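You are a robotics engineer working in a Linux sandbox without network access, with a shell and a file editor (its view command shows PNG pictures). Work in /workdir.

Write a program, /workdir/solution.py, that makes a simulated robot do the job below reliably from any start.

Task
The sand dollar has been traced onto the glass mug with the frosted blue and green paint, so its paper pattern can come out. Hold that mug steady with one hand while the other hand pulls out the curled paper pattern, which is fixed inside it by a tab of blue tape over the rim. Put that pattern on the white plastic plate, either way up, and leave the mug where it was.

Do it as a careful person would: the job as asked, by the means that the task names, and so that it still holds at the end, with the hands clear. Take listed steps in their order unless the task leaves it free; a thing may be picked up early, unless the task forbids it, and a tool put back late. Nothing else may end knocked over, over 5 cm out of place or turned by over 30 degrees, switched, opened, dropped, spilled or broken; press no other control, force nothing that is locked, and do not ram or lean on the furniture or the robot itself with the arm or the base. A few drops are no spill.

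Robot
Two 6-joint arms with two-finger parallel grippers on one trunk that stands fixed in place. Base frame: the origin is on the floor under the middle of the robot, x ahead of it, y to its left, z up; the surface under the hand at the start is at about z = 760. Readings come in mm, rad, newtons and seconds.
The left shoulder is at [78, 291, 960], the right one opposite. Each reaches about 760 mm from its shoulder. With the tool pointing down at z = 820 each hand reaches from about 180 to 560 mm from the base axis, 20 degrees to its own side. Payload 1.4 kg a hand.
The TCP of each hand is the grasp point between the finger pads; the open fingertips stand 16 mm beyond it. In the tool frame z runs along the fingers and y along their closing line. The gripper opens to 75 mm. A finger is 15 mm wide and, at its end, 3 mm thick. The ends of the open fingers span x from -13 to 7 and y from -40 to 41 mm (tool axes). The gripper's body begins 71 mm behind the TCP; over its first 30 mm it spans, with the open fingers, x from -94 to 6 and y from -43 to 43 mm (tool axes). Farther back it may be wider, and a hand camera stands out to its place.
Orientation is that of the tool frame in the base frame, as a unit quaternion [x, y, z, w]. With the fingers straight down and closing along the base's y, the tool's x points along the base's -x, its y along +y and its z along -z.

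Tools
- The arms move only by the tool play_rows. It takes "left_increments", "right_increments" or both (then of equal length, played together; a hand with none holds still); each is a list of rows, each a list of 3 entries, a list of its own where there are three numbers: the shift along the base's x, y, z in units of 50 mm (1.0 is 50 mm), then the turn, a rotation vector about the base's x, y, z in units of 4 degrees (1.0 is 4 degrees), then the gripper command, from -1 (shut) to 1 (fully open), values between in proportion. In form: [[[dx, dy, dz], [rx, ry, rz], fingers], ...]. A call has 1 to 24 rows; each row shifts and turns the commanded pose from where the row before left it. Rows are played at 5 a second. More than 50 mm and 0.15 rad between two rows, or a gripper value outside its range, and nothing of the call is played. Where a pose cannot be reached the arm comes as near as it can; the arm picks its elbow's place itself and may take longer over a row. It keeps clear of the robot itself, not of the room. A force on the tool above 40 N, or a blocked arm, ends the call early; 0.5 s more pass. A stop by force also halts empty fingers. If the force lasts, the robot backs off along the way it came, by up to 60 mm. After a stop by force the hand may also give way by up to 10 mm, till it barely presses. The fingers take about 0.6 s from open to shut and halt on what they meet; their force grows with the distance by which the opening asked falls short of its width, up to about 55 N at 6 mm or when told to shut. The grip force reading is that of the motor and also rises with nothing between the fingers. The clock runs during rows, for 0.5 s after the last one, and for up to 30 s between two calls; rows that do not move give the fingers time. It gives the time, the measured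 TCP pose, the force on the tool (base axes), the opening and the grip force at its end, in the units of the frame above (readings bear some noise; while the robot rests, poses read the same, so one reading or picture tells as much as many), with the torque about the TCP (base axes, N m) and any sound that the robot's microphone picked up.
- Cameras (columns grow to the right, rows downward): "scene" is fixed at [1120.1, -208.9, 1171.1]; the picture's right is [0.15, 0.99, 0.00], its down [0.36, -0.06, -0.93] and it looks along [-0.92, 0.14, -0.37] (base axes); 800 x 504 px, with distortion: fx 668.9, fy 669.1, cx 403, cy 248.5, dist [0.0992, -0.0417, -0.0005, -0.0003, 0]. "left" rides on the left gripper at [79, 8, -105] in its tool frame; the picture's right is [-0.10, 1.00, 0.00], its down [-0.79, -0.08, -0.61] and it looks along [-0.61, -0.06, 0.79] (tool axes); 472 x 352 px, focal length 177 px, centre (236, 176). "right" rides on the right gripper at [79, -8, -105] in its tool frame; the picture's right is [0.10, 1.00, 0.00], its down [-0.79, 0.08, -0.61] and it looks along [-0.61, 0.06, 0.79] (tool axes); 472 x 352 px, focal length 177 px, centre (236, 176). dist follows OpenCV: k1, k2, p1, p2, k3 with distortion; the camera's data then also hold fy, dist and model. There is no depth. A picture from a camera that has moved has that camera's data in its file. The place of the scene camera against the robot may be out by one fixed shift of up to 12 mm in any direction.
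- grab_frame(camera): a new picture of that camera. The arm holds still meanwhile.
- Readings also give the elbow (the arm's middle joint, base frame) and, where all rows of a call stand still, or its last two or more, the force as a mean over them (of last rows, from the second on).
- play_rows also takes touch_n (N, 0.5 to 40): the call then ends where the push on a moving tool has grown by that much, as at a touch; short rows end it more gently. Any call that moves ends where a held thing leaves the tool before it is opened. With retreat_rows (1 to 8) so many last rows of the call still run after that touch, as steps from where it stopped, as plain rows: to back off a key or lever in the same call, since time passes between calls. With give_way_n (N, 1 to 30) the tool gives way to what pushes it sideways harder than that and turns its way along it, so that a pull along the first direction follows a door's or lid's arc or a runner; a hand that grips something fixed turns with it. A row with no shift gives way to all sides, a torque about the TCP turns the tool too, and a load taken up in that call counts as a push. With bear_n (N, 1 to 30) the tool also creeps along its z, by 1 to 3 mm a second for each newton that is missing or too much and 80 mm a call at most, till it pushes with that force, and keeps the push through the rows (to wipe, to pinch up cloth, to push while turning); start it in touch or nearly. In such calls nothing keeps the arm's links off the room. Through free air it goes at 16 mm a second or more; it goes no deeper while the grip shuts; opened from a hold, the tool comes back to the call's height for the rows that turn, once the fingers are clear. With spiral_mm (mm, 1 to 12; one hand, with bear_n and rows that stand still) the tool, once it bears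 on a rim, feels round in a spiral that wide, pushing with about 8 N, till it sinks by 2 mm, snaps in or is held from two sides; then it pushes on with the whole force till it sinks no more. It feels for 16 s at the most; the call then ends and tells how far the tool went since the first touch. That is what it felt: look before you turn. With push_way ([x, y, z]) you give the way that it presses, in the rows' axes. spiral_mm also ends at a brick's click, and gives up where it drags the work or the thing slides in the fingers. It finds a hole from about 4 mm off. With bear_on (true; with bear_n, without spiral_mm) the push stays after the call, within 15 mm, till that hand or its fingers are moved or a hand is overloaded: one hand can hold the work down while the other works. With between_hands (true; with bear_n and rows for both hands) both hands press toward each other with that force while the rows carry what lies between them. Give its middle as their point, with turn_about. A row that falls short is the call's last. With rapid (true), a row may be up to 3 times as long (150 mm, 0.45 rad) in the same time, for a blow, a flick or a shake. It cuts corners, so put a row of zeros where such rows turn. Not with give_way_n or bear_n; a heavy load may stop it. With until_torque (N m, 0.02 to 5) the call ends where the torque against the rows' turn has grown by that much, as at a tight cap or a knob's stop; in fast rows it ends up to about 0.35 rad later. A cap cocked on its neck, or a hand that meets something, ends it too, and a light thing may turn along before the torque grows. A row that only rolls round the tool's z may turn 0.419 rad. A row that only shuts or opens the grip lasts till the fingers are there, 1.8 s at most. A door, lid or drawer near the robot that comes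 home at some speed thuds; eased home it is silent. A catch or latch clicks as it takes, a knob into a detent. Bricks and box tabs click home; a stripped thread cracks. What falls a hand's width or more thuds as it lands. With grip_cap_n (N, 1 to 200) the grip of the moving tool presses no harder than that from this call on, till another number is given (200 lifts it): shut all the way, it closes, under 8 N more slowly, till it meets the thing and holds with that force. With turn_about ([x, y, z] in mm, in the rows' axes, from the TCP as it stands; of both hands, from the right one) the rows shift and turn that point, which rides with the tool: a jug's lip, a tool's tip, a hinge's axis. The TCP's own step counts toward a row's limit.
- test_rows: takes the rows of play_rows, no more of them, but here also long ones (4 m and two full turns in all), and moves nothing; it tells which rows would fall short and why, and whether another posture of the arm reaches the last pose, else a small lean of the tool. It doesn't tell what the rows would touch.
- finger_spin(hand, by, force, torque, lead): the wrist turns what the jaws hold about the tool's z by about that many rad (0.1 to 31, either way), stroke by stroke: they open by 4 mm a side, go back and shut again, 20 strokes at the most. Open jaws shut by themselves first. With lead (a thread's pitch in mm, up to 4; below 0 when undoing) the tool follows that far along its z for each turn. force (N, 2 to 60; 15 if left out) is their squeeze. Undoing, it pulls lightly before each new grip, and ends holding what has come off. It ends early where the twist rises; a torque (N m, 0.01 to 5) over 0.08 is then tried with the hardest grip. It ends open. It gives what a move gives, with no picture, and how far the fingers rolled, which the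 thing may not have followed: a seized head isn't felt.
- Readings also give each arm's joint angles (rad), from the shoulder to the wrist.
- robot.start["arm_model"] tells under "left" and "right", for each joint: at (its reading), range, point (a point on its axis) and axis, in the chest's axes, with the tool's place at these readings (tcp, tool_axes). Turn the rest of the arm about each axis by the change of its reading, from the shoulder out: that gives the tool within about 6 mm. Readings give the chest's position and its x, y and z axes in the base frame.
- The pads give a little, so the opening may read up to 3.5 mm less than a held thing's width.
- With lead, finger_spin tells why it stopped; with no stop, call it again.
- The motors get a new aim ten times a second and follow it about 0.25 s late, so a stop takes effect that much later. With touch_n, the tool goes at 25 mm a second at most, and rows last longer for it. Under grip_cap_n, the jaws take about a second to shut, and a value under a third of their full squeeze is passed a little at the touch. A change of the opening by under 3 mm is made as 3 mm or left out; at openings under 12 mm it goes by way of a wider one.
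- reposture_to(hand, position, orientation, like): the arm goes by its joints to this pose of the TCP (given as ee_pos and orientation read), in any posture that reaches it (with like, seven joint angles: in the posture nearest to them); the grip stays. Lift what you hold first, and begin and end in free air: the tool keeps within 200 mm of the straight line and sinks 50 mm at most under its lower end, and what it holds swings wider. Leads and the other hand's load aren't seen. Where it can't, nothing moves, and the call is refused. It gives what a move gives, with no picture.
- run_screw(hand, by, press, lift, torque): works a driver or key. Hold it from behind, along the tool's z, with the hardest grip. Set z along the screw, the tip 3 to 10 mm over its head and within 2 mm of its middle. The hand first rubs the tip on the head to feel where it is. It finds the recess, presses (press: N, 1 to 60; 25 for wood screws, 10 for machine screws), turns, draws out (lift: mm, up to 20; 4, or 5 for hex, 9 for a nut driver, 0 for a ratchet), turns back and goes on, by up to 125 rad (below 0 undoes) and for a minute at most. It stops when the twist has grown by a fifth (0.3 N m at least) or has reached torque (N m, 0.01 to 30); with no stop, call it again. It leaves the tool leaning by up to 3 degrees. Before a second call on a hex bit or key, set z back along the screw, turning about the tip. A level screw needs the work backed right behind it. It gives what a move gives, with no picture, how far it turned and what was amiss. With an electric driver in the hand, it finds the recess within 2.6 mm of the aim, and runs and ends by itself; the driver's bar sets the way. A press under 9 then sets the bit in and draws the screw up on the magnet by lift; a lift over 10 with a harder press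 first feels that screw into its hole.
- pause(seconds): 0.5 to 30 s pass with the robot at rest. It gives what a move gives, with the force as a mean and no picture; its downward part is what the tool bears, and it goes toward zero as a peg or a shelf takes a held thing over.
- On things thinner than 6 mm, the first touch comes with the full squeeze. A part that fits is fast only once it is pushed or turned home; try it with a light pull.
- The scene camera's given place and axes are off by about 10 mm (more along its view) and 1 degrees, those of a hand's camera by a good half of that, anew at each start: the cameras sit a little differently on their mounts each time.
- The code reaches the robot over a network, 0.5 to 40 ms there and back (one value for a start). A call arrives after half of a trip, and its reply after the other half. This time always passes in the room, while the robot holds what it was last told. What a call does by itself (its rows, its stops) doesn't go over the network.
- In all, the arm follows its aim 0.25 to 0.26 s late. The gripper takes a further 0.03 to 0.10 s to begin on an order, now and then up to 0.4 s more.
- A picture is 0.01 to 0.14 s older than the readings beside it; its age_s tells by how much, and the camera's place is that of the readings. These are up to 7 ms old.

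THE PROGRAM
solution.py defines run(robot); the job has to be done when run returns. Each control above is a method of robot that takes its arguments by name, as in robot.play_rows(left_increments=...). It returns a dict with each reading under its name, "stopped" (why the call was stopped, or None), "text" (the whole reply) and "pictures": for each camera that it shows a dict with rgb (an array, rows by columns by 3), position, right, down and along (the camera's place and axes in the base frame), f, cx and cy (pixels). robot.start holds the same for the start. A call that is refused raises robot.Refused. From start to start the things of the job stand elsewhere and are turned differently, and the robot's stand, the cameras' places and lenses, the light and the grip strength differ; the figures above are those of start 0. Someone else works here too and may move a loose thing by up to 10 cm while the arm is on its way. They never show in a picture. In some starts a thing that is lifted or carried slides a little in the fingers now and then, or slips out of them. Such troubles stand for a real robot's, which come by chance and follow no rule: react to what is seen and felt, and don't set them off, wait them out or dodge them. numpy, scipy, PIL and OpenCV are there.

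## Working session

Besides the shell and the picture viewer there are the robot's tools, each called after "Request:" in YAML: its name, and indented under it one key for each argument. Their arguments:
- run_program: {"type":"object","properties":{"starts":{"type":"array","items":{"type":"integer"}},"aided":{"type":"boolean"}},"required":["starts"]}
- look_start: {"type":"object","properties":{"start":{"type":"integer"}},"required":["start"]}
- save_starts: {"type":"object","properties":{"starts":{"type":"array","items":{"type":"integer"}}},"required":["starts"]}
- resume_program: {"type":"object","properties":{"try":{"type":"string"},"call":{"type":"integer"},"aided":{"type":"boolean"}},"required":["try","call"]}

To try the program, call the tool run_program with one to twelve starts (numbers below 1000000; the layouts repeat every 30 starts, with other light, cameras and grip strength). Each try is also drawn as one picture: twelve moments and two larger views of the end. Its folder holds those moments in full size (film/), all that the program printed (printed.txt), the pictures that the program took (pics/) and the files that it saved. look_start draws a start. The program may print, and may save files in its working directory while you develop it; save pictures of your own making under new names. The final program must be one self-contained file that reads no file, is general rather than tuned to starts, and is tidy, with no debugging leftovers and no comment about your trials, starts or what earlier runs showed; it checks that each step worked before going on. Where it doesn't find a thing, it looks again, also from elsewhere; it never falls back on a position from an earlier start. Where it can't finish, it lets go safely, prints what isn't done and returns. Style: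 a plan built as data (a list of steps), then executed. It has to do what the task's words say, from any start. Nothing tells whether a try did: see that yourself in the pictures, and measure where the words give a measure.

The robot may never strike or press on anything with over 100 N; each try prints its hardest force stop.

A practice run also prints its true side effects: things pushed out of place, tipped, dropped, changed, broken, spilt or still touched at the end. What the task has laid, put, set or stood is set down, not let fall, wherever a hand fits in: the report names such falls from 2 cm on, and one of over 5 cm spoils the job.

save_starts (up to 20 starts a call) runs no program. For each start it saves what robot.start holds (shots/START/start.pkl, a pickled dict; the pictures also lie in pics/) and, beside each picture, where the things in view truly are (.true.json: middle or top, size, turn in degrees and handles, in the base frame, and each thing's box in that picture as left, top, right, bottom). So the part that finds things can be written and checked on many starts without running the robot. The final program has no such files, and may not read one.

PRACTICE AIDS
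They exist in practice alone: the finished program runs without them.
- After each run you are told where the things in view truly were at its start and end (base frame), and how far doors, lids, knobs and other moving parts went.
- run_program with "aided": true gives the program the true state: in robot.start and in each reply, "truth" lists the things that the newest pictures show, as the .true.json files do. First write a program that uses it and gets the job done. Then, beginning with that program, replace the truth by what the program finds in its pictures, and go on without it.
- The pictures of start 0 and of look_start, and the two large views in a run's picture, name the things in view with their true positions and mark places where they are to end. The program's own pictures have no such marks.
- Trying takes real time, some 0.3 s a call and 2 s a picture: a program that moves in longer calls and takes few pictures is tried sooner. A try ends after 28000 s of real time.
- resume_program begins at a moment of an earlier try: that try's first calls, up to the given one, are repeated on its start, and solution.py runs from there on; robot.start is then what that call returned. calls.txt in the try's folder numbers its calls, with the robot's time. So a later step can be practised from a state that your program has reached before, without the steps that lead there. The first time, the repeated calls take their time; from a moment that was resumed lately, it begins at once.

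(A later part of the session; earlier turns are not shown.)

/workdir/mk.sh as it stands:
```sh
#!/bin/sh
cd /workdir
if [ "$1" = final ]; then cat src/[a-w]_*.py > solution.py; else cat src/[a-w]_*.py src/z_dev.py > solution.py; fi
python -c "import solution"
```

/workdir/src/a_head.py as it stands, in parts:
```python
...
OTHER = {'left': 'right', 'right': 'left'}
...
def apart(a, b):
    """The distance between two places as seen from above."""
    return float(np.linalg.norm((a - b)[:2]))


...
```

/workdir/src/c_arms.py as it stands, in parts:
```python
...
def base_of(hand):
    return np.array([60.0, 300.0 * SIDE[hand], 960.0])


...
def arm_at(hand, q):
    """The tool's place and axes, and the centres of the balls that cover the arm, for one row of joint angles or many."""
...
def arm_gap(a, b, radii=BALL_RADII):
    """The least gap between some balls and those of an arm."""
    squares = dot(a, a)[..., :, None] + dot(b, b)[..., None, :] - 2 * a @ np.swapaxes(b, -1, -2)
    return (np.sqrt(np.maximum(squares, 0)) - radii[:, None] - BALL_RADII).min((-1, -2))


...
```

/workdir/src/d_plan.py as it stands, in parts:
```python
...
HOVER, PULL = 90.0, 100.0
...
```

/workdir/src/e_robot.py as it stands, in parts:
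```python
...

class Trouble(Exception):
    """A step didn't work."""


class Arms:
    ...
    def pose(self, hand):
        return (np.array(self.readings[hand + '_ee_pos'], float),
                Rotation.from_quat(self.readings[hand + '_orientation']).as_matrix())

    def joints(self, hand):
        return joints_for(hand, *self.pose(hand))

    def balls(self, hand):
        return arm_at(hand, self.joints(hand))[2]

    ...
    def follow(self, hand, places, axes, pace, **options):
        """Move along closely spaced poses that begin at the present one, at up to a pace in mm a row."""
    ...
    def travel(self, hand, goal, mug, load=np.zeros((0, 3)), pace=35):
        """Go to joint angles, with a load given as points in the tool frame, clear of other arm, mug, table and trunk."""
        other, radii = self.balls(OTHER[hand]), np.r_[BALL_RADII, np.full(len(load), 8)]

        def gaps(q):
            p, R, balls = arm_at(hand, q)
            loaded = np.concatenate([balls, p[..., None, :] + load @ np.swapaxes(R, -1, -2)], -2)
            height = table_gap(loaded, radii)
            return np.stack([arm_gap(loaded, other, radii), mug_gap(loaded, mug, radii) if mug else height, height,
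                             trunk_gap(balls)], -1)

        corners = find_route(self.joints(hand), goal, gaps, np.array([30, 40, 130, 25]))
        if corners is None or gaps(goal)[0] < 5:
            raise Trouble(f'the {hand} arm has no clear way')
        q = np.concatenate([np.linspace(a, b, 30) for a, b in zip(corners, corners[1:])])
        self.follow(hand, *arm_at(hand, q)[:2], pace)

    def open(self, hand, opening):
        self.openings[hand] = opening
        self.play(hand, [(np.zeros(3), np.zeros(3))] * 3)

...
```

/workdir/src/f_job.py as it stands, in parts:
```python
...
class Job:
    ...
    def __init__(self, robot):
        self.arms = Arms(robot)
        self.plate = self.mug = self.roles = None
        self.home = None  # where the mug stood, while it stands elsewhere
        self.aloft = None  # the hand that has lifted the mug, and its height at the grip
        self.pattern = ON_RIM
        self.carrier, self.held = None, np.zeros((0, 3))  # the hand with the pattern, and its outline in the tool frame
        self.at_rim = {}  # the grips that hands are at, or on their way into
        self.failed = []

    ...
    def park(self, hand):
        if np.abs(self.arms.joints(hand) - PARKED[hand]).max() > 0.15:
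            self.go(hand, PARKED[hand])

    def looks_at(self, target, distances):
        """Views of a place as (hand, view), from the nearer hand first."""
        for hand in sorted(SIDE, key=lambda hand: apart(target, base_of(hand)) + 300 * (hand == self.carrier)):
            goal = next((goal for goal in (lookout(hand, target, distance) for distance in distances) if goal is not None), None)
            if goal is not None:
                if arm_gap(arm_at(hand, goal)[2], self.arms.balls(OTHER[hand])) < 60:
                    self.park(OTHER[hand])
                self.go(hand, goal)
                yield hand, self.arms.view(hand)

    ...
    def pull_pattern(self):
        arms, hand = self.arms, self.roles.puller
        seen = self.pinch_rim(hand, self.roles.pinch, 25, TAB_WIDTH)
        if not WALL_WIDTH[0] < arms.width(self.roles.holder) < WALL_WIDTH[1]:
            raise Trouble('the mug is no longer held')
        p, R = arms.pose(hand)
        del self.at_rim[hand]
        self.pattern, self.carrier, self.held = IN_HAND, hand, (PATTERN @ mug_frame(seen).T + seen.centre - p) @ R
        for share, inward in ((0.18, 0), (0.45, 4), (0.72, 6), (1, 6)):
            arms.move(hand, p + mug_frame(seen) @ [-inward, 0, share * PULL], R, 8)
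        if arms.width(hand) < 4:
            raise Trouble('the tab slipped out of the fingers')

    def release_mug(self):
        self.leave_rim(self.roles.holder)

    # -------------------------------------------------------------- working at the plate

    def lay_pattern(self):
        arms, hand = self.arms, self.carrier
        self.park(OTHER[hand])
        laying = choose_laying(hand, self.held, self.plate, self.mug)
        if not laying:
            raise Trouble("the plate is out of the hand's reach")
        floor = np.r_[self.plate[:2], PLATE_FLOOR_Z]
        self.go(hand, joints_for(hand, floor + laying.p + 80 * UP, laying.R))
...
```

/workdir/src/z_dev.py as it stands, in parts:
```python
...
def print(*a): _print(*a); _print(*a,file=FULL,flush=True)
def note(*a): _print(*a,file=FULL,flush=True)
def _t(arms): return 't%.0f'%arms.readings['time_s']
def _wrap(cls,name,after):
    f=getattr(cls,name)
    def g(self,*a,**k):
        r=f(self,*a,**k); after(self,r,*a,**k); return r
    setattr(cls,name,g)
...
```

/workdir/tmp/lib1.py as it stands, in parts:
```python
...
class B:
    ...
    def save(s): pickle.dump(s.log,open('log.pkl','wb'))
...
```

View /workdir/runs/015_start27/film.png

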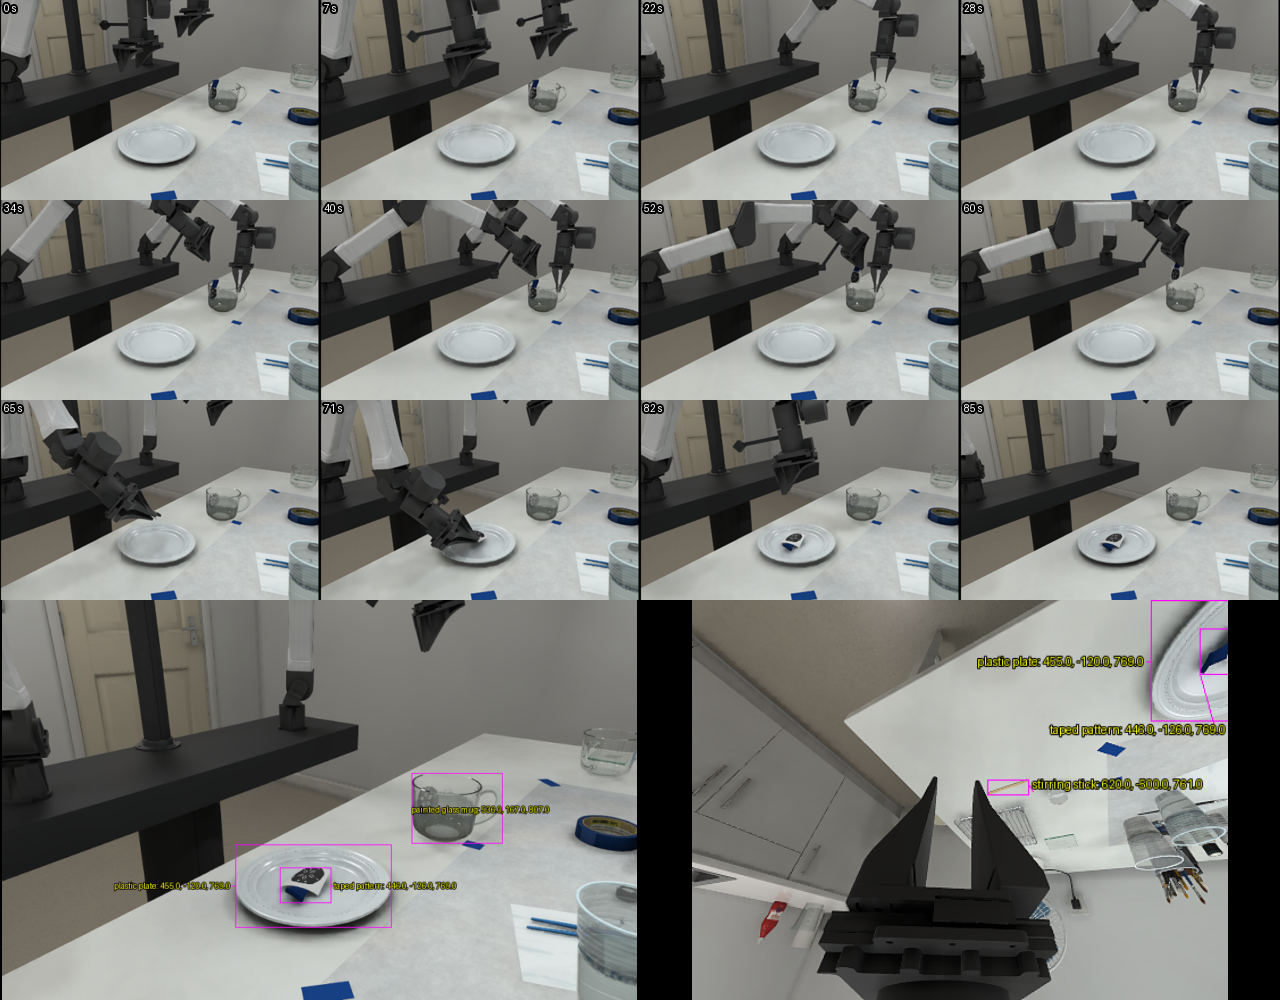

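```bash
cd /workdir && cat src/c_arms.py src/b_vision.py src/z_dev.py; cat runs/015_start27/calls.txt | cut -c1-160 | tail -40
```

```text
# ------------------------------------------------------------------ the arms' geometry

UPPER_ARM, FOREARM, FOREARM_SKEW = 264.0, math.hypot(245, 60), math.atan2(60, 245)
WRIST_LINK, TOOL_LENGTH, TOOL_OFFSET = 74.0, 166.3, 44.0
JOINT_LOW = np.array([-1.9, -0.9, 0.45, -1.45, -1.40, -1.97])
JOINT_HIGH = np.array([1.9, 1.9, 2.75, 1.44, 1.40, 1.97])
PARKED = {hand: np.array([0.6 * s, 0.05, 1.5, 1.35, 0.0, 0.0]) for hand, s in SIDE.items()}

# Balls (x, y, z, radius in the tool frame) that cover fingers, gripper, wrist and camera.
HAND_BALLS = np.array(
    [[x, s * y, z, r] for s in (-1, 1) for x, y, z, r in (
        (0, 14, 9, 8), (-7, 15, -10, 13), (-6, 21, -36, 15), (-30, 19, -34, 15),
        (-10, 27, -66, 20), (-44, 27, -66, 20), (-78, 27, -66, 20))]
    + [[-44, 0, z, 33] for z in (-100, -135, -170)]
    + [[-84, 0, -95, 20], [0, 0, -72, 14], [10, 0, -117, 11], [45, 0, -117, 11], [88, 0, -115, 23]], float)
BALL_RADII = np.r_[HAND_BALLS[:, 3], 42, 38, 48, 60, 40, 36, 36, 36, 36]


def base_of(hand):
    return np.array([60.0, 300.0 * SIDE[hand], 960.0])


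def joints_for(hand, p, R):
    """Joint angles (base yaw, shoulder, elbow, wrist pitch, wrist yaw, roll) for one tool pose or many."""
    wrist = p - TOOL_OFFSET * R[..., 0] - TOOL_LENGTH * R[..., 2] - base_of(hand)
    yaw = np.arctan2(wrist[..., 1], wrist[..., 0])
    out = np.stack([np.cos(yaw), np.sin(yaw), 0 * yaw], -1)
    z = R[..., 2]
    pitch = np.arctan2(dot(z, out), z[..., 2]) % (2 * math.pi)
    swing = np.arcsin(np.clip(dot(z, np.cross(UP, out)), -1, 1))
    rest = np.cos(pitch)[..., None] * out - np.sin(pitch)[..., None] * UP
    roll = np.arctan2(dot(np.cross(rest, R[..., 0]), z), dot(rest, R[..., 0]))
    r = dot(wrist, out) - WRIST_LINK * np.sin(pitch) - 20
    h = wrist[..., 2] - WRIST_LINK * np.cos(pitch)
    bend = np.arccos(np.clip((r * r + h * h - UPPER_ARM ** 2 - FOREARM ** 2) / (2 * UPPER_ARM * FOREARM), -1, 1))
    shoulder = np.arctan2(r, h) - np.arctan2(FOREARM * np.sin(bend), UPPER_ARM + FOREARM * np.cos(bend))
    elbow = bend + FOREARM_SKEW
    return np.stack([yaw, shoulder, elbow, pitch - shoulder - elbow, swing, roll], -1)


def joint_room(q):
    """How far the nearest joint stays from the limit that the plans keep to."""
    return np.minimum(q - JOINT_LOW, JOINT_HIGH - q).min(-1)


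def arm_at(hand, q):
    """The tool's place and axes, and the centres of the balls that cover the arm, for one row of joint angles or many."""
    yaw, shoulder, elbow, wrist_pitch, swing, roll = (q[..., k, None] for k in range(6))
    out = np.concatenate([np.cos(yaw), np.sin(yaw), 0 * yaw], -1)

    def pitched(angle):
        return np.sin(angle) * out + np.cos(angle) * UP

    pitch = shoulder + elbow + wrist_pitch
    at_shoulder = base_of(hand) + 20 * out
    at_elbow = at_shoulder + UPPER_ARM * pitched(shoulder)
    at_pitch = at_elbow + FOREARM * pitched(shoulder + elbow - FOREARM_SKEW)
    at_wrist = at_pitch + WRIST_LINK * pitched(pitch)
    rest = pitched(pitch + math.pi / 2)
    z = np.cos(swing) * pitched(pitch) + np.sin(swing) * np.cross(UP, out)
    x = np.cos(roll) * rest + np.sin(roll) * np.cross(z, rest)
    R = np.stack([x, np.cross(z, x), z], -1)
    p = at_wrist + TOOL_OFFSET * x + TOOL_LENGTH * z
    heel = at_elbow + 60 * pitched(shoulder + elbow - math.pi / 2)
    links = [at_wrist - 55 * rest, (at_wrist + at_pitch) / 2, at_pitch, at_elbow, (at_shoulder + at_elbow) / 2]
    links += [heel + t * (at_pitch - heel) for t in (0.2, 0.4, 0.6, 0.8)]
    hand_balls = p[..., None, :] + HAND_BALLS[:, :3] @ np.swapaxes(R, -1, -2)
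    return p, R, np.concatenate([hand_balls, np.stack(links, -2)], -2)


def arm_gap(a, b, radii=BALL_RADII):
    """The least gap between some balls and those of an arm."""
    squares = dot(a, a)[..., :, None] + dot(b, b)[..., None, :] - 2 * a @ np.swapaxes(b, -1, -2)
    return (np.sqrt(np.maximum(squares, 0)) - radii[:, None] - BALL_RADII).min((-1, -2))


def drum_gap(balls, centre, radius, top, radii=BALL_RADII):
    """The least gap between balls and an upright drum that stands on the table."""
    aside = np.linalg.norm(balls[..., :2] - centre[:2], axis=-1) - radius
    above = balls[..., 2] - top
    outside = np.hypot(np.maximum(aside, 0), np.maximum(above, 0)) + np.minimum(np.maximum(aside, above), 0)
    return (outside - radii).min(-1)


def mug_gap(balls, mug, radii=BALL_RADII):
    handle = mug.centre + 76 * bearing(mug.tab + HANDLE_FROM_TAB)
    return np.minimum(drum_gap(balls, mug.centre, 60, RIM_Z + 5, radii), drum_gap(balls, handle, 22, RIM_Z - 7, radii))


def plate_gap(balls, floor):
    """The least gap between an arm's balls and the plate's floor and brim."""
    aside = np.maximum(np.abs(np.linalg.norm(balls[..., :2] - floor[:2], axis=-1) - PLATE_R + 13) - 13, 0)
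    brim = np.hypot(aside, np.maximum(balls[..., 2] - PLATE_RIM_Z - 2, 0))
    return (np.minimum(brim, balls[..., 2] - floor[2]) - BALL_RADII).min(-1)


def table_gap(balls, radii=BALL_RADII):
    return (balls[..., 2] - radii).min(-1) - TABLE_Z


def trunk_gap(balls):
    """The least gap between the balls of hand and wrist and the bench that carries the arms."""
    count = len(HAND_BALLS) + 3
    beyond = np.maximum(np.abs(balls[..., :count, :] - [30, 0, 750]) - [125, 390, 250], 0)
    return (np.linalg.norm(beyond, axis=-1) - BALL_RADII[:count]).min(-1)


def find_route(start, goal, gaps, margins):
    """The corners of a short way through joint space along which each of the gaps keeps its margin, or None.

    Where start or goal lie closer to something than its margin, that much has to do."""
    needs = np.minimum(margins, gaps(np.array([start, goal])).min(0) - 3)

    def clear(a, b):
        return (gaps(np.linspace(a, b, 4 + int(np.abs(b - a).max() / 0.04))) >= needs).all()

    if clear(start, goal):
        return np.array([start, goal])
    random = np.random.default_rng(0)
    scatter = random.normal(size=(600, 6)) * random.uniform(0.05, 0.6, (600, 1))
    vias = np.clip(start + random.uniform(0, 1, (600, 1)) * (goal - start) + scatter, JOINT_LOW, JOINT_HIGH)
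    vias = vias[(gaps(vias) >= needs).all(1)]
    vias = vias[np.argsort(np.linalg.norm(vias - start, axis=1) + np.linalg.norm(vias - goal, axis=1))]
    from_start, to_goal = [], []
    for via in vias:
        first, second = clear(start, via), clear(via, goal)
        if first and second:
            return np.array([start, via, goal])
        from_start += [via] * int(first)
        to_goal += [via] * int(second)
    pairs = ((a, b) for a in from_start[:20] for b in to_goal[:20])
    return next((np.array([start, a, b, goal]) for a, b in pairs if clear(a, b)), None)


# ------------------------------------------------------------------ seeing

# A finger's outline as its camera sees it, in the tool frame, with y counted from the pad.
FINGER_OUTER = np.array([[6, 2.59, 14], [6, 3.17, 11], [6, 3.88, 7], [6, 4.61, 3], [6, 5.33, -1], [6, 6.22, -6],
                         [6, 7.53, -12], [6, 10.83, -20], [6, 14.21, -28], [6, 17.6, -36], [6, 20.98, -44]])
FINGER_INNER = np.array([[-4.84, 0, 15], [-8.13, 0, 12], [-11.65, 0, 8], [-16.01, 0, 3], [-21.12, 0.19, -3],
                         [-27.0, 0.5, -10], [-33.68, 0.88, -18], [-40.49, 1.28, -26]])
FINGER_TIP = np.array([[5.5, 1.5, 16], [4, 2, 8]])

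Ring = namedtuple('Ring', 'centre normal support')
Mug = namedtuple('Mug', 'centre normal tab')
Lying = namedtuple('Lying', 'disc tab')


def nominal_mount(hand):
    """The hand camera's place and axes in the tool frame, as built."""
    s = SIDE[hand]
    axes = np.array([[-0.0975 * s, 0.9952, 0], [-0.7868, -0.0769 * s, -0.6123], [-0.6094, -0.06 * s, 0.7906]]).T
    return np.array([79.0, 8 * s, -105.0]), Rotation.from_matrix(axes).as_matrix()


def sample(image, uv, order=1):
    return map_coordinates(image, [uv[..., 1], uv[..., 0]], order=order, mode='nearest')


def blur(image, sigma):
    return cv2.GaussianBlur(image, (0, 0), sigma)


class View:
    """A hand camera's picture, with the camera's place and axes (columns: right, down, along) in some frame."""

    def __init__(self, picture, place, axes):
        self.rgb = picture['rgb'].astype(np.float32)
        self.grey = self.rgb.mean(2)
        self.place, self.axes = place, axes
        self.f, self.middle = picture['f'], np.array([picture['cx'], picture['cy']]) - 0.5
        self.free = np.ones(self.grey.shape, np.float32)
        red, green, blue = cv2.split(blur(self.rgb, 0.6))
        self.blue = (((blue - red) / (blue + red + 12) > 0.24) & (blue > 1.18 * green + 2)).astype(np.float32)

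    def project(self, points, shift=0.0, tilt=np.eye(3)):
        seen = (points - self.place - shift) @ tilt @ self.axes
        return seen[..., :2] / np.maximum(seen[..., 2:], 1.0) * self.f + self.middle

    def on_plane(self, uv, point, normal=UP):
        xy = (uv - self.middle) / self.f
        rays = np.concatenate([xy, np.ones_like(xy[..., :1])], -1) @ self.axes.T
        return self.place + rays * (((point - self.place) @ normal) / (rays @ normal))[..., None]

    def shows(self, uv):
        return map_coordinates(self.free, [uv[..., 1], uv[..., 0]], order=0, cval=0.0) > 0.5

    def scale_at(self, point):
        return self.f / np.linalg.norm(point - self.place)

    def dark_lines(self, scale):
        """How much darker than its surroundings each pixel of a line as thin as the rim is."""
        smooth, size = blur(self.grey, 0.7), int(6 * scale) * 2 + 3
        ground = cv2.morphologyEx(smooth, cv2.MORPH_CLOSE, cv2.getStructuringElement(cv2.MORPH_ELLIPSE, (size, size)))
        return (ground - smooth) / (ground + 25)

    def plan_view(self, image, low, high, z, step):
        """An image redrawn from above on a level plane: the grid's places, its values, and where they are seen."""
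        x, y = np.meshgrid(np.arange(low[0], high[0], step), np.arange(low[1], high[1], step))
        places = np.stack([x, y, np.full_like(x, z)], -1)
        uv = self.project(places)
        return places, sample(image, uv), self.shows(uv).astype(np.float32)


def on_finger(points, side, width):
    return (points + [0, width / 2, 0]) * [1, side, 1]


def calibrate_mount(view, width):
    """The camera's true place and axes in the tool frame, from the fingers' outline, and the share of it that fits."""
    edges = [on_finger(part, side, width) for side in (-1, 1) for part in (FINGER_OUTER, FINGER_INNER)]
    tips = [on_finger(FINGER_TIP, side, width) for side in (-1, 1)]
    points = np.vstack(edges + [tip[:1] for tip in tips])
    outward = [unit(np.gradient(view.project(edge), axis=0))[:, ::-1] * [way, -way] for edge, way in zip(edges, (-1, 1, 1, -1))]
    outward = np.vstack(outward + [unit(-np.diff(view.project(tip), axis=0)) for tip in tips])
    level = np.log(blur(view.grey, 1.2) + 20)
    steps = np.arange(-18, 18.1, 1.3)
    shifts = np.stack(np.meshgrid(steps, steps, steps), -1).reshape(-1, 1, 3)
    uv = view.project(points, shifts)
    contrast = np.minimum(sample(level, uv + 2 * outward) - sample(level, uv - 1.5 * outward), 0.8).mean(1)
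    x = np.r_[shifts[contrast.argmax(), 0], 0, 0, 0]
    spread = np.array([5, 5, 6, 0.005, 0.005, 0.005])
    for reach in (3.5, 2.5, 2.0):
        lines = view.project(points, x[:3], turn(x[3:]))[:, None] + np.arange(-reach, reach, 0.1)[:, None] * outward[:, None]
        slope = np.gradient(sample(blur(view.grey, 0.6), lines, 3), 0.1, axis=1)
        found, strong = lines[np.arange(len(lines)), slope.argmax(1)], slope.max(1) > 8
        fit = least_squares(
            lambda v: np.r_[dot(view.project(points, v[:3], turn(v[3:])) - found, outward) * strong / 0.25, v / spread],
            x, loss='cauchy', f_scale=1.5, x_scale=spread)
        x = fit.x
    return view.place + x[:3], turn(x[3:]) @ view.axes, np.mean(strong & (np.abs(fit.fun[:len(points)]) < 2.5))


def clear_of_hand(view, width):
    """Where the hand's own fingers and body leave the picture free; the view is given in the tool frame."""
    covered = np.zeros(view.grey.shape, np.uint8)
    finger = np.vstack([FINGER_TIP[:1], FINGER_OUTER, [[6, 27, -70], [6, 0, -70], [-94, 0, -64]], FINGER_INNER[::-1]])
    for side in (-1, 1):
        cv2.fillPoly(covered, [np.round(view.project(on_finger(finger, side, width))).astype(np.int32)], 1)
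    half = max(width / 2 + 28, 45)
    body = np.array([[x, y, z] for x in (-94, 6) for y in (-half, half) for z in (-62, -130)], float)
    cv2.fillConvexPoly(covered, cv2.convexHull(np.round(view.project(body)).astype(np.int32)), 1)
    return 1.0 - cv2.dilate(covered, np.ones((5, 5), np.uint8)).astype(np.float32)


def ring_votes(places, seen, evidence, radii, step, most):
    """The likeliest middles (place, radius, score) of level rings, given the evidence for a ring's piece by direction."""
    angles = np.arange(40) * 2 * math.pi / 40
    pieces = [(evidence(math.cos(a), math.sin(a)) * seen).astype(np.float32) for a in angles]
    scores = np.zeros((len(radii),) + seen.shape, np.float32)
    for score, radius in zip(scores, radii):
        for angle, piece in zip(angles, pieces):
            move = np.array([[1, 0, -radius / step * math.cos(angle)], [0, 1, -radius / step * math.sin(angle)]])
            score += cv2.warpAffine(piece, move, seen.shape[::-1]) / len(angles)
    best, found = scores.max(0), []
    for _ in range(most):
        row, column = np.unravel_index(best.argmax(), best.shape)
        found.append((places[row, column], radii[scores[:, row, column].argmax()], float(best[row, column])))
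        cv2.circle(best, (int(column), int(row)), int(14 / step), -1.0, -1)
    return found


def fit_ring(view, centre, radius, normal, evidence, floor, reaches, slack, noise):
    """Fit a ring of known size to the strongest evidence along lines across it."""
    scale = max(view.scale_at(centre), 0.8)
    near_tape = cv2.dilate(view.blue, np.ones((5, 5), np.uint8))
    x = np.r_[centre, 0, 0]

    def drawn(v):
        return view.project(circle(v[:3], radius, turn([v[3], v[4], 0]) @ normal, 120))

    for reach in reaches:
        uv = drawn(x)
        across = unit(np.roll(uv, -1, 0) - np.roll(uv, 1, 0))[:, ::-1] * [1, -1]
        across *= np.sign(dot(across, uv - uv.mean(0)))[:, None]
        s = np.arange(-reach, reach, 0.1) * scale
        strength = evidence(uv[:, None] + s[:, None] * across[:, None], 0.1 * scale)
        best, peak = strength.argmax(1), strength.max(1)
        weight = np.maximum(strength - 0.6 * peak[:, None], 0) * (np.abs(s - s[best, None]) < 2.5 * scale)
        found = uv + across * (dot(weight, s) / (weight.sum(1) + 1e-9))[:, None]
        use = (peak > floor) & (best > 0) & (best < len(s) - 1) & view.shows(found) & (sample(near_tape, found) < 0.1)
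        fit = least_squares(lambda v: np.r_[dot(drawn(v) - found, across) * use / noise, v[3:] / slack, (v[:3] - centre) / 40],
                            x, loss='cauchy', f_scale=4 if reach > 4.5 else 1.5, x_scale=[1, 1, 1, 0.02, 0.02])
        x = fit.x
    return Ring(x[:3], turn([x[3], x[4], 0]) @ normal, float(np.mean(use & (np.abs(fit.fun[:120]) < 2.5))))


def fit_rim(view, centre, normal=UP, slack=0.06):
    scale = view.scale_at(centre)
    dark = blur(view.dark_lines(scale), max(0.5, 0.5 * scale))
    return fit_ring(view, centre, RIM_R, normal, lambda lines, _: sample(dark, lines, 3), 0.08, (6, 4, 3, 2.5), slack, 0.3)


def line_finder(level, sigma, full):
    """A function that tells how clearly each pixel lies on a dark line across a direction, given by cosine and sine."""
    gy, gx = np.gradient(blur(level, sigma))
    (gxy, gxx), gyy = np.gradient(gx), np.gradient(gy, axis=0)

    def dark_line(c, s):
        across = gxx * c * c + 2 * gxy * c * s + gyy * s * s
        return np.clip((across - np.abs(gxx + gyy - across)) * sigma ** 2 - 0.4 * sigma * np.abs(gx * c + gy * s), 0, full) / full

    return dark_line


def rim_near(view, pivot, mug):
    """The rim that fits best near where it's expected, given that the hand's reading is off by a tilt about a pivot."""
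    scale = view.scale_at(mug.centre)
    dark_line = line_finder(np.log(blur(view.grey, 0.5) + 20), max(0.8, 0.8 * scale), 0.04)
    grow = np.ones((2 * round(1.2 * scale) + 1,) * 2, np.uint8)
    lines = np.array([cv2.dilate((dark_line(math.cos(a), math.sin(a)) * view.free).astype(np.float32), grow)
                      for a in np.arange(8) * math.pi / 8])
    tape = blur(view.blue, 2 * scale)

    def expected(normal):
        return pivot + tilt_to(normal) @ tilt_to(mug.normal).T @ (mug.centre - pivot)

    def likelihood(centre, normal):
        off, tab = centre - expected(normal), centre + tilt_to(normal) @ (TAB_R * bearing(mug.tab) - 3 * UP)
        return 0.12 * sample(tape, view.project(tab)) - dot(off, off) / 4000 - 4 * np.sum((normal - mug.normal) ** 2)

    steps = np.arange(-18, 19, 3.0)
    shifts = np.stack(np.meshgrid(steps, steps, steps), -1).reshape(-1, 3)
    guesses = []
    for tilt in itertools.product(np.radians([-6, -3, 0, 3, 6]), repeat=2):
        normal = turn([*tilt, 0]) @ mug.normal
        centres = expected(normal) + shifts
        uv = view.project(centres[:, None] + circle(np.zeros(3), RIM_R, normal, 48))
        along = np.gradient(uv[len(uv) // 2], axis=0)
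        way = np.round(np.arctan2(along[:, 0], -along[:, 1]) * 8 / math.pi).astype(int) % 8
        column, row = np.clip(np.round(uv), 0, np.subtract(view.grey.shape[::-1], 1)).astype(int).transpose(2, 0, 1)
        score = lines[way, row, column].mean(1) + likelihood(centres, normal)
        guesses += [(score[k], centres[k], normal) for k in np.argsort(-score)[:2]]
    rings = [fit_rim(view, centre, normal, 0.04) for _, centre, normal in sorted(guesses, key=lambda guess: -guess[0])[:14]]
    return max(rings, key=lambda ring: ring.support + likelihood(ring.centre[None], ring.normal)[0])


def rims_in(view, low, high):
    """The rings of the mug's size and height that a picture shows within a rectangle of the table, the best first."""
    level = np.log(blur(view.grey, 0.5) + 20)
    places, flat, seen = view.plan_view(level, np.subtract(low, 70), np.add(high, 70), RIM_Z, 2.0)
    rings = []
    for place, radius, _ in ring_votes(places, seen, line_finder(flat, 1.3, 0.025), np.arange(46, 65, 2.0), 2.0, 4):
        ring = fit_rim(view, view.place + (place - view.place) * RIM_R / radius)
        if ring.support > 0.25 and ring.normal[2] > math.cos(0.2):
            rings.append(ring)
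    return sorted(rings, key=lambda ring: -ring.support)


def tab_on(view, ring):
    """The bearing of the tab of blue tape on a rim, or None."""
    count = 720
    tape = blur(view.blue, 0.8) * view.free

    def tape_at(radius, height):
        return sample(tape, view.project(circle(ring.centre + height * ring.normal, radius, ring.normal, count)))

    cover = tape_at(55.5, 1.5) > 0.3
    beside = (tape_at(70, 10) + tape_at(45, 16)) / 2
    first = int(np.argmin(cover))
    change = np.diff(np.r_[np.roll(cover, -first), False].astype(int))
    tabs = []
    for a, b in zip(np.nonzero(change > 0)[0] + 1 + first, np.nonzero(change < 0)[0] + 1 + first):
        length = (b - a) * 2 * math.pi / count * TAB_R
        if 18 < length < 46:
            tabs.append((abs(length - 28) / 10 + beside[np.arange(a, b) % count].mean() * 3, (a + b - 1) * math.pi / count))
    return min(tabs)[1] if tabs else None


def coolness(view):
    """How much bluer than the table each pixel is; the white plate is a little so, in light and shade alike."""
    level = np.log(blur(view.rgb, 1.0) + 10)
    tint = level[..., 2] - level[..., :2].mean(2)
    return np.clip(tint - np.median(tint[view.free > 0]), -0.05, 0.08)


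def fit_plate(view, centre, normal=UP, slack=0.06):
    cool = blur(coolness(view), 0.8)
    return fit_ring(view, centre, PLATE_R, normal, lambda lines, step: -np.gradient(sample(cool, lines, 3), step, axis=1),
                    0.004, (8, 5, 3, 3), slack, 0.5)


def plates_in(view, low, high):
    """The discs of the plate's size that a picture shows within a rectangle of the table, the best first."""
    places, flat, seen = view.plan_view(coolness(view), np.subtract(low, 130), np.add(high, 130), PLATE_RIM_Z, 3.0)
    gy, gx = np.gradient(blur(flat, 1.5))

    def cool_inside(c, s):
        return np.clip(-(gx * c + gy * s) - np.abs(gy * c - gx * s), 0, 0.005) / 0.005

    rings = []
    for place, radius, _ in ring_votes(places, seen, cool_inside, np.arange(86, 128, 3.0), 3.0, 2):
        ring = fit_plate(view, view.place + (place - view.place) * PLATE_R / radius)
        if ring.support > 0.35 and ring.normal[2] > math.cos(0.2):
            rings.append(ring)
    return sorted(rings, key=lambda ring: -ring.support)


def patterns_in(view, low, high):
    """The places within a rectangle of the table where a black disc lies with a blue tab beside it."""
    step = 1.5
    places, grey, seen = view.plan_view(view.grey, np.subtract(low, 60), np.add(high, 60), LYING_Z, step)
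    blue = (sample(view.blue, view.project(places)) > 0.5) & (seen > 0)
    ground = cv2.morphologyEx(blur(grey, 2), cv2.MORPH_CLOSE, np.ones((51, 51), np.uint8))
    dark = (grey < 0.55 * ground) & (seen > 0) & (cv2.dilate(blue.astype(np.uint8), np.ones((5, 5), np.uint8)) == 0)

    def patches(mask, least, most):
        brush = cv2.getStructuringElement(cv2.MORPH_ELLIPSE, (7, 7))
        mask = cv2.morphologyEx(cv2.morphologyEx(mask.astype(np.uint8), cv2.MORPH_CLOSE, brush), cv2.MORPH_OPEN, brush)
        count, labels, stats, _ = cv2.connectedComponentsWithStats(mask)
        return [places[labels == k].mean(0) for k in range(1, count) if least < stats[k, cv2.CC_STAT_AREA] * step ** 2 < most]

    pairs = [Lying(disc, tab) for disc in patches(dark, 750, 2800) for tab in patches(blue, 220, 1500)]
    return sorted((pair for pair in pairs if 26 < apart(*pair) < 58), key=lambda pair: abs(apart(*pair) - 41))


# ---- development hooks
import pickle, os
np.set_printoptions(precision=1,suppress=True,linewidth=190)
LOG=[]; _run=run; FULL=open('full.txt','w') if __name__!='solution' or not os.path.exists('mk.sh') else open(os.devnull,'w')
_print=print
def print(*a): _print(*a); _print(*a,file=FULL,flush=True)
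def note(*a): _print(*a,file=FULL,flush=True)
def _t(arms): return 't%.0f'%arms.readings['time_s']
def _wrap(cls,name,after):
    f=getattr(cls,name)
    def g(self,*a,**k):
        r=f(self,*a,**k); after(self,r,*a,**k); return r
    setattr(cls,name,g)
_wrap(Arms,'view',lambda s,v,h:LOG.append((h,v.rgb.astype(np.uint8),v.f,v.middle,v.place,v.axes,v.free.astype(bool),s.pose(h),s.readings['time_s'])))
_wrap(Arms,'shut',lambda s,w,h,f:note('   ',_t(s),'shut',h,w,s.readings[h+'_grip_force'],s.pose(h)[0]))
_wrap(Arms,'move',lambda s,r,h,p,R,*a,**k:note('          ',_t(s),'move',h,p,'miss',s.pose(h)[0]-p,np.degrees(turn_between(R,s.pose(h)[1])),'q',np.round(s.joints(h)*100).astype(int),s.readings[h+'_force']))
_wrap(Job,'mug_seen',lambda s,r,h,v,sup:note('   ',_t(s.arms),'mug',h,r and (r[0].centre[:2],round(math.degrees(r[0].tab)),r[1])))
_wrap(Job,'plate_seen',lambda s,r,h,v:note('   ',_t(s.arms),'plate',h,r))
_play=Arms.play
def _p(self,hand,steps,**o):
    try: return _play(self,hand,steps,**o)
    finally:
        x=[l[:90] for l in self.readings.get('text','').split('\n') if l and not l.startswith(('left','right','chest','time','truth','stops so'))]
        if x or 'touch_n' in o: note('   ',_t(self),hand,self.pose(hand)[0],self.readings[hand+'_force'],self.width(hand),x)
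Arms.play=_p
_fp=fit_plate
def fit_plate(view,centre,normal=UP,slack=0.06):
    r=_fp(view,centre,normal,slack)
    if slack<0.05: note('       fit_plate',r.centre-centre,np.degrees(r.normal[:2]),'sup %.2f h %.0f'%(r.support,(view.place-r.centre)@r.normal))
    return r
_rn=rim_near
def rim_near(view,pivot,mug):
    r=_rn(view,pivot,mug); t=tab_on(view,r); note('       rim #%d'%(len(LOG)-1),r.centre-mug.centre,np.degrees(r.normal[:2]),'sup %.2f h %.0f'%(r.support,(view.place-r.centre)@r.normal),t and round(math.degrees(wrapped(t-mug.tab)))); return r
_pi=patterns_in
def patterns_in(view,low,high):
    r=_pi(view,low,high); note('       patterns #%d'%(len(LOG)-1),r); return r
def _d(g): return (round(math.degrees(math.atan2(g.p[1],g.p[0]))%360),round(math.degrees(math.asin(-g.R[2,0]))))
def _step(st):
    def act(job):
        note(_t(job.arms),st.name)
        st.action(job)
        if st.action is Job.fetch_mug and job.roles: print('roles',job.roles.puller,'%.1f'%job.roles.cost,_d(job.roles.pinch),_d(job.roles.hold),'fetched' if job.home else '')
    return st._replace(action=act)
PLAN=[_step(s) for s in PLAN]
def run(robot):
    try: _run(robot)
    finally: pickle.dump(LOG,open('log.pkl','wb'))
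12 18.4 s play_rows
13 19.1 s play_rows
14 19.2 s grab_frame
15 21.6 s play_rows
16 21.6 s grab_frame
17 24.2 s play_rows
18 25.0 s play_rows
19 28.3 s play_rows
20 33.7 s play_rows
21 33.7 s grab_frame
22 36.6 s play_rows
23 36.7 s grab_frame
24 39.6 s play_rows
25 39.7 s grab_frame
26 43.3 s play_rows
27 44.0 s play_rows
28 47.0 s play_rows
29 48.3 s play_rows
30 50.5 s play_rows
31 52.4 s play_rows
32 53.4 s play_rows
33 54.7 s play_rows
34 56.7 s play_rows
35 59.9 s play_rows
36 65.2 s play_rows
37 65.2 s grab_frame
38 66.8 s play_rows
39 67.6 s play_rows
40 68.4 s play_rows
41 68.4 s grab_frame
42 69.8 s play_rows
43 70.7 s play_rows
44 72.0 s play_rows
45 73.4 s play_rows
46 74.7 s play_rows
47 76.5 s play_rows
48 78.2 s play_rows
49 81.8 s play_rows
50 81.9 s grab_frame
51 85.3 s play_rows
```

```bash
cd /workdir && python3 -c "
from PIL import Image
ims=[Image.open('runs/015_start27/film/'+n) for n in ('05_40s.png','06_52s.png','07_60s.png','08_65s.png')]
print(ims[0].size)
W=Image.new('RGB',(1400,1200))
for i,im in enumerate(ims):
    W.paste(im.crop((430,90,663,290)).resize((700,600),Image.LANCZOS),((i%2)*700,(i//2)*600))
W.save('tmp/z.png')"; cat runs/015_start27/printed.txt
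```

```text
(640, 400)
roles right 7.8 (8, 54) (223, -10) 
Done.
```

View /workdir/tmp/z.png

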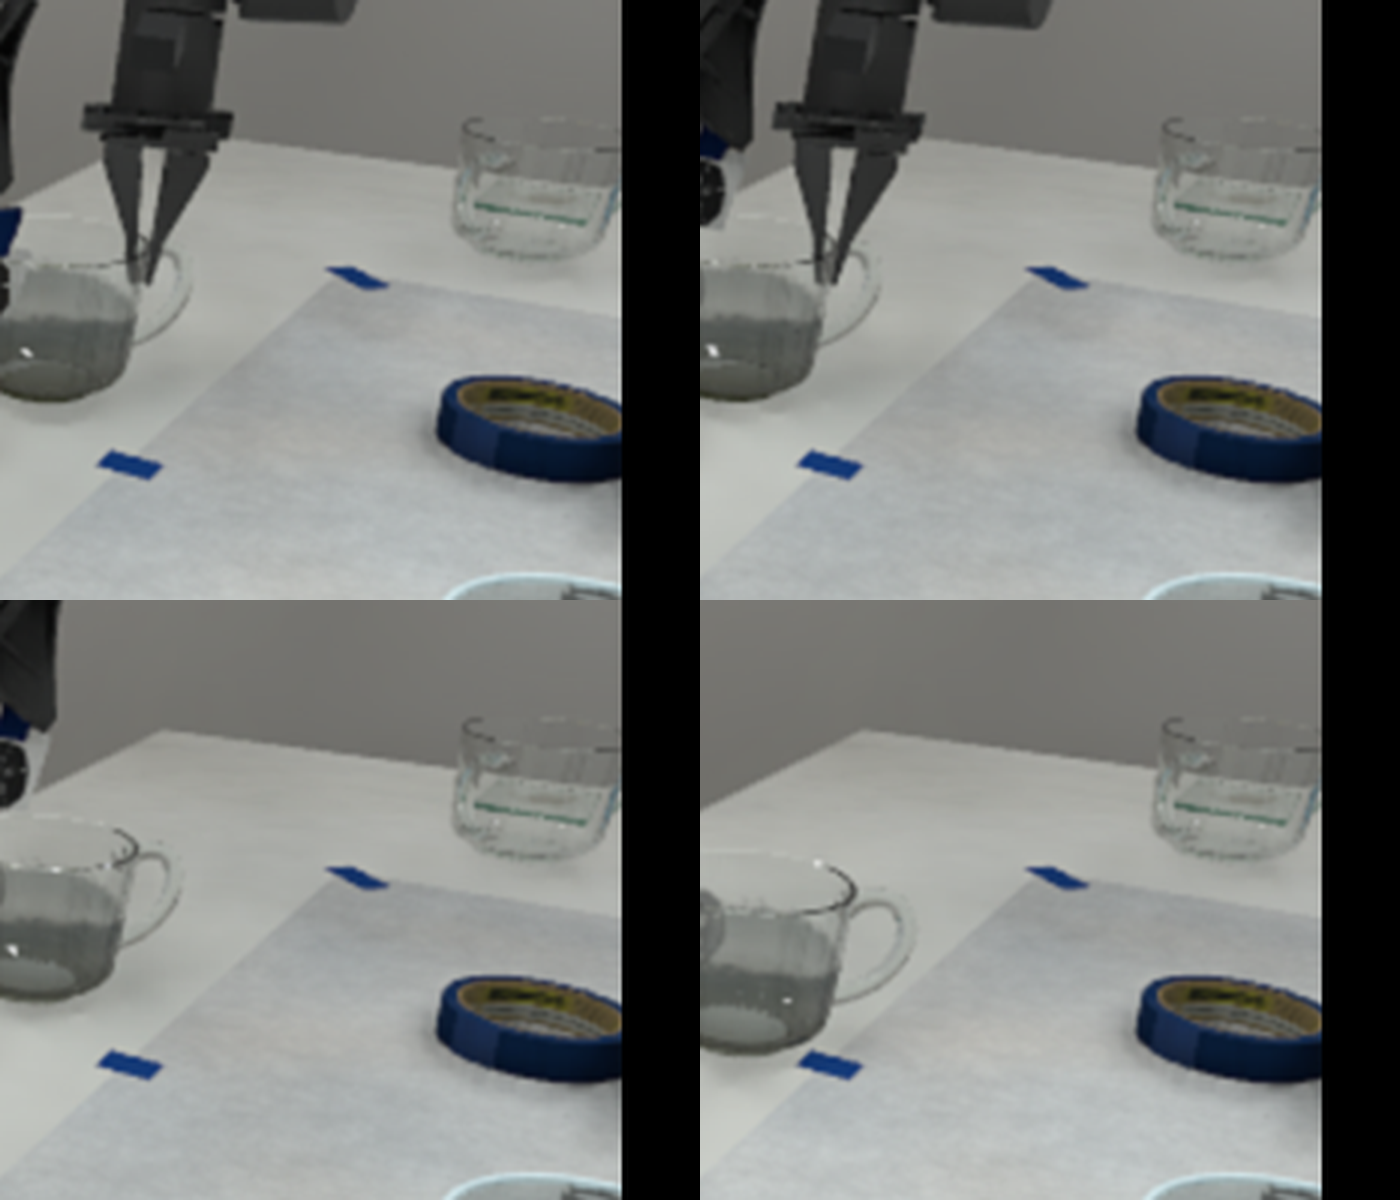

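```bash
cd /workdir && cp -r src tmp/src_bak1 && python3 - <<'E'
import re
def sub(path, old, new):
    s=open(path).read(); assert s.count(old)==1,(path,old,s.count(old)); open(path,'w').write(s.replace(old,new))

sub('src/c_arms.py','''def find_route(start, goal, gaps, margins):
    """The corners of a short way through joint space along which each of the gaps keeps its margin, or None.

    Where start or goal lie closer to something than its margin, that much has to do."""
    needs = np.minimum(margins, gaps(np.array([start, goal])).min(0) - 3)

    def clear(a, b):
        return (gaps(np.linspace(a, b, 4 + int(np.abs(b - a).max() / 0.04))) >= needs).all()
''','''def find_route(start, goal, gaps, margins, widening):
    """The corners of a short way through joint space along which each of the gaps keeps its margin, or None.

    Where an end lies closer to something than its margin, the gap has to widen from there by so many mm a rad."""
    ends = np.array([start, goal])
    at_ends = gaps(ends) - 3

    def allowed(q):
        needs = (at_ends + widening * np.abs(q[:, None] - ends).max(-1, keepdims=True)).min(1)
        return (gaps(q) >= np.minimum(needs, margins)).all(1)

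    def clear(a, b):
        return allowed(np.linspace(a, b, 4 + int(np.abs(b - a).max() / 0.04))).all()
''')
sub('src/c_arms.py','vias = vias[(gaps(vias) >= needs).all(1)]','vias = vias[allowed(vias)]')
sub('src/e_robot.py','''        corners = find_route(self.joints(hand), goal, gaps, np.array([30, 40, 130, 25]))
        if corners is None or gaps(goal)[0] < 5:
            raise Trouble(f'the {hand} arm has no clear way')
        q = np.concatenate([np.linspace(a, b, 30) for a, b in zip(corners, corners[1:])])
        self.follow(hand, *arm_at(hand, q)[:2], pace)
''','''        routes = (find_route(self.joints(hand), goal, gaps, MARGINS, widening * WIDENING) for widening in (1, 0))
        corners = next((route for route in routes if route is not None), None)
        if corners is None or gaps(goal)[0] < 5:
            raise Trouble(f'the {hand} arm has no clear way')
        self.by_joints(hand, corners, pace)

    def by_joints(self, hand, corners, pace):
        q = np.concatenate([np.linspace(a, b, 30) for a, b in zip(corners, corners[1:])])
        self.follow(hand, *arm_at(hand, q)[:2], pace)

    def raised(self, hand, by):
        """The joint angles that lift a hand from the shoulder, which even a stretched arm can do."""
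        return self.joints(hand) - np.array([0, by / (apart(self.pose(hand)[0], base_of(hand)) - 20), 0, 0, 0, 0])
''')
sub('src/e_robot.py','''class Trouble(Exception):''','''# The gaps to keep on the way to the other arm, the mug, the table and the trunk, and how fast they widen from a closer start.
MARGINS, WIDENING = np.array([30, 45, 130, 25]), np.array([0, 80, 0, 0])


class Trouble(Exception):''')
sub('src/f_job.py','''            raise Trouble('the tab slipped out of the fingers')
''','''            raise Trouble('the tab slipped out of the fingers')
        self.clear_height = p[2] + PULL + 12
        self.lift_pattern()

    def lift_pattern(self):
        """Raise the pattern till its lower edge is well over the rim, as far as the other arm leaves room."""
        arms, hand = self.arms, self.carrier
        for _ in range(3):
            lack = self.clear_height - arms.pose(hand)[0][2]
            goal = arms.raised(hand, lack + 8)
            if lack < 5 or arm_gap(arm_at(hand, goal)[2], arms.balls(OTHER[hand])) < 12:
                break
            arms.by_joints(hand, [arms.joints(hand), goal], 10)
''')
sub('src/f_job.py','''        self.park(OTHER[hand])
        laying = choose_laying''','''        self.park(OTHER[hand])
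        self.lift_pattern()
        laying = choose_laying''')
sub('src/f_job.py','''        self.at_rim = {}  #''','''        self.clear_height = 0.0  # how high that hand has to be before it moves off
        self.at_rim = {}  #''')
E
cat >> src/z_dev.py <<'E'
_wrap(Arms,'by_joints',lambda s,r,h,c,pace:note('          ',_t(s),'joints',h,len(c),'at',s.pose(h)[0],'miss',s.pose(h)[0]-arm_at(h,c[-1])[0]))
_fr=find_route
def find_route(a,b,g,m,w):
    import time; t=time.process_time(); r=_fr(a,b,g,m,w)
    if r is None or len(r)>2: note('           route',w[1],None if r is None else len(r),g(a),g(b),'%.1fs'%(time.process_time()-t))
    return r
E
cat mk.sh; ./mk.sh; cat tmp/o.py | head -30
```

```text
#!/bin/sh
cd /workdir
if [ "$1" = final ]; then cat src/[a-w]_*.py > solution.py; else cat src/[a-w]_*.py src/z_dev.py > solution.py; fi
python -c "import solution"
from lib import *
def d(g): 
    return (round(math.degrees(math.atan2(g.p[1],g.p[0]))%360),round(math.degrees(math.asin(-g.R[2,0]))))
for s in range(30):
    c,tab,plate=layout(s); mug=Mug(c,UP,tab); t=time.time(); r=choose_roles(mug,plate); pre=''
    if not r:
        f=choose_fetch(mug,plate)
        if not f: print(s,None); continue
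        pre='FETCH %s %s %s %.0f cost %.1f'%(f.hand,d(f.grip),f.target.centre-c,math.degrees(f.target.tab-tab),f.cost); mug=f.target; r=choose_roles(mug,plate)
    held=(PATTERN-r.pinch.p)@r.pinch.R; l=choose_laying(r.puller,held,plate,mug)
    z=l.R[:,2]
    print(s,r.puller,'cost %.1f'%r.cost,d(r.pinch),d(r.hold),'| lay %.1f'%l.cost,'head %.0f pitch %.0f'%(math.degrees(math.atan2(z[1],z[0])),math.degrees(math.asin(-z[2]))),'com %.0f'%(held@l.R.T+l.p)[:,2].mean(),pre,'%.1fs'%(time.time()-t))
```

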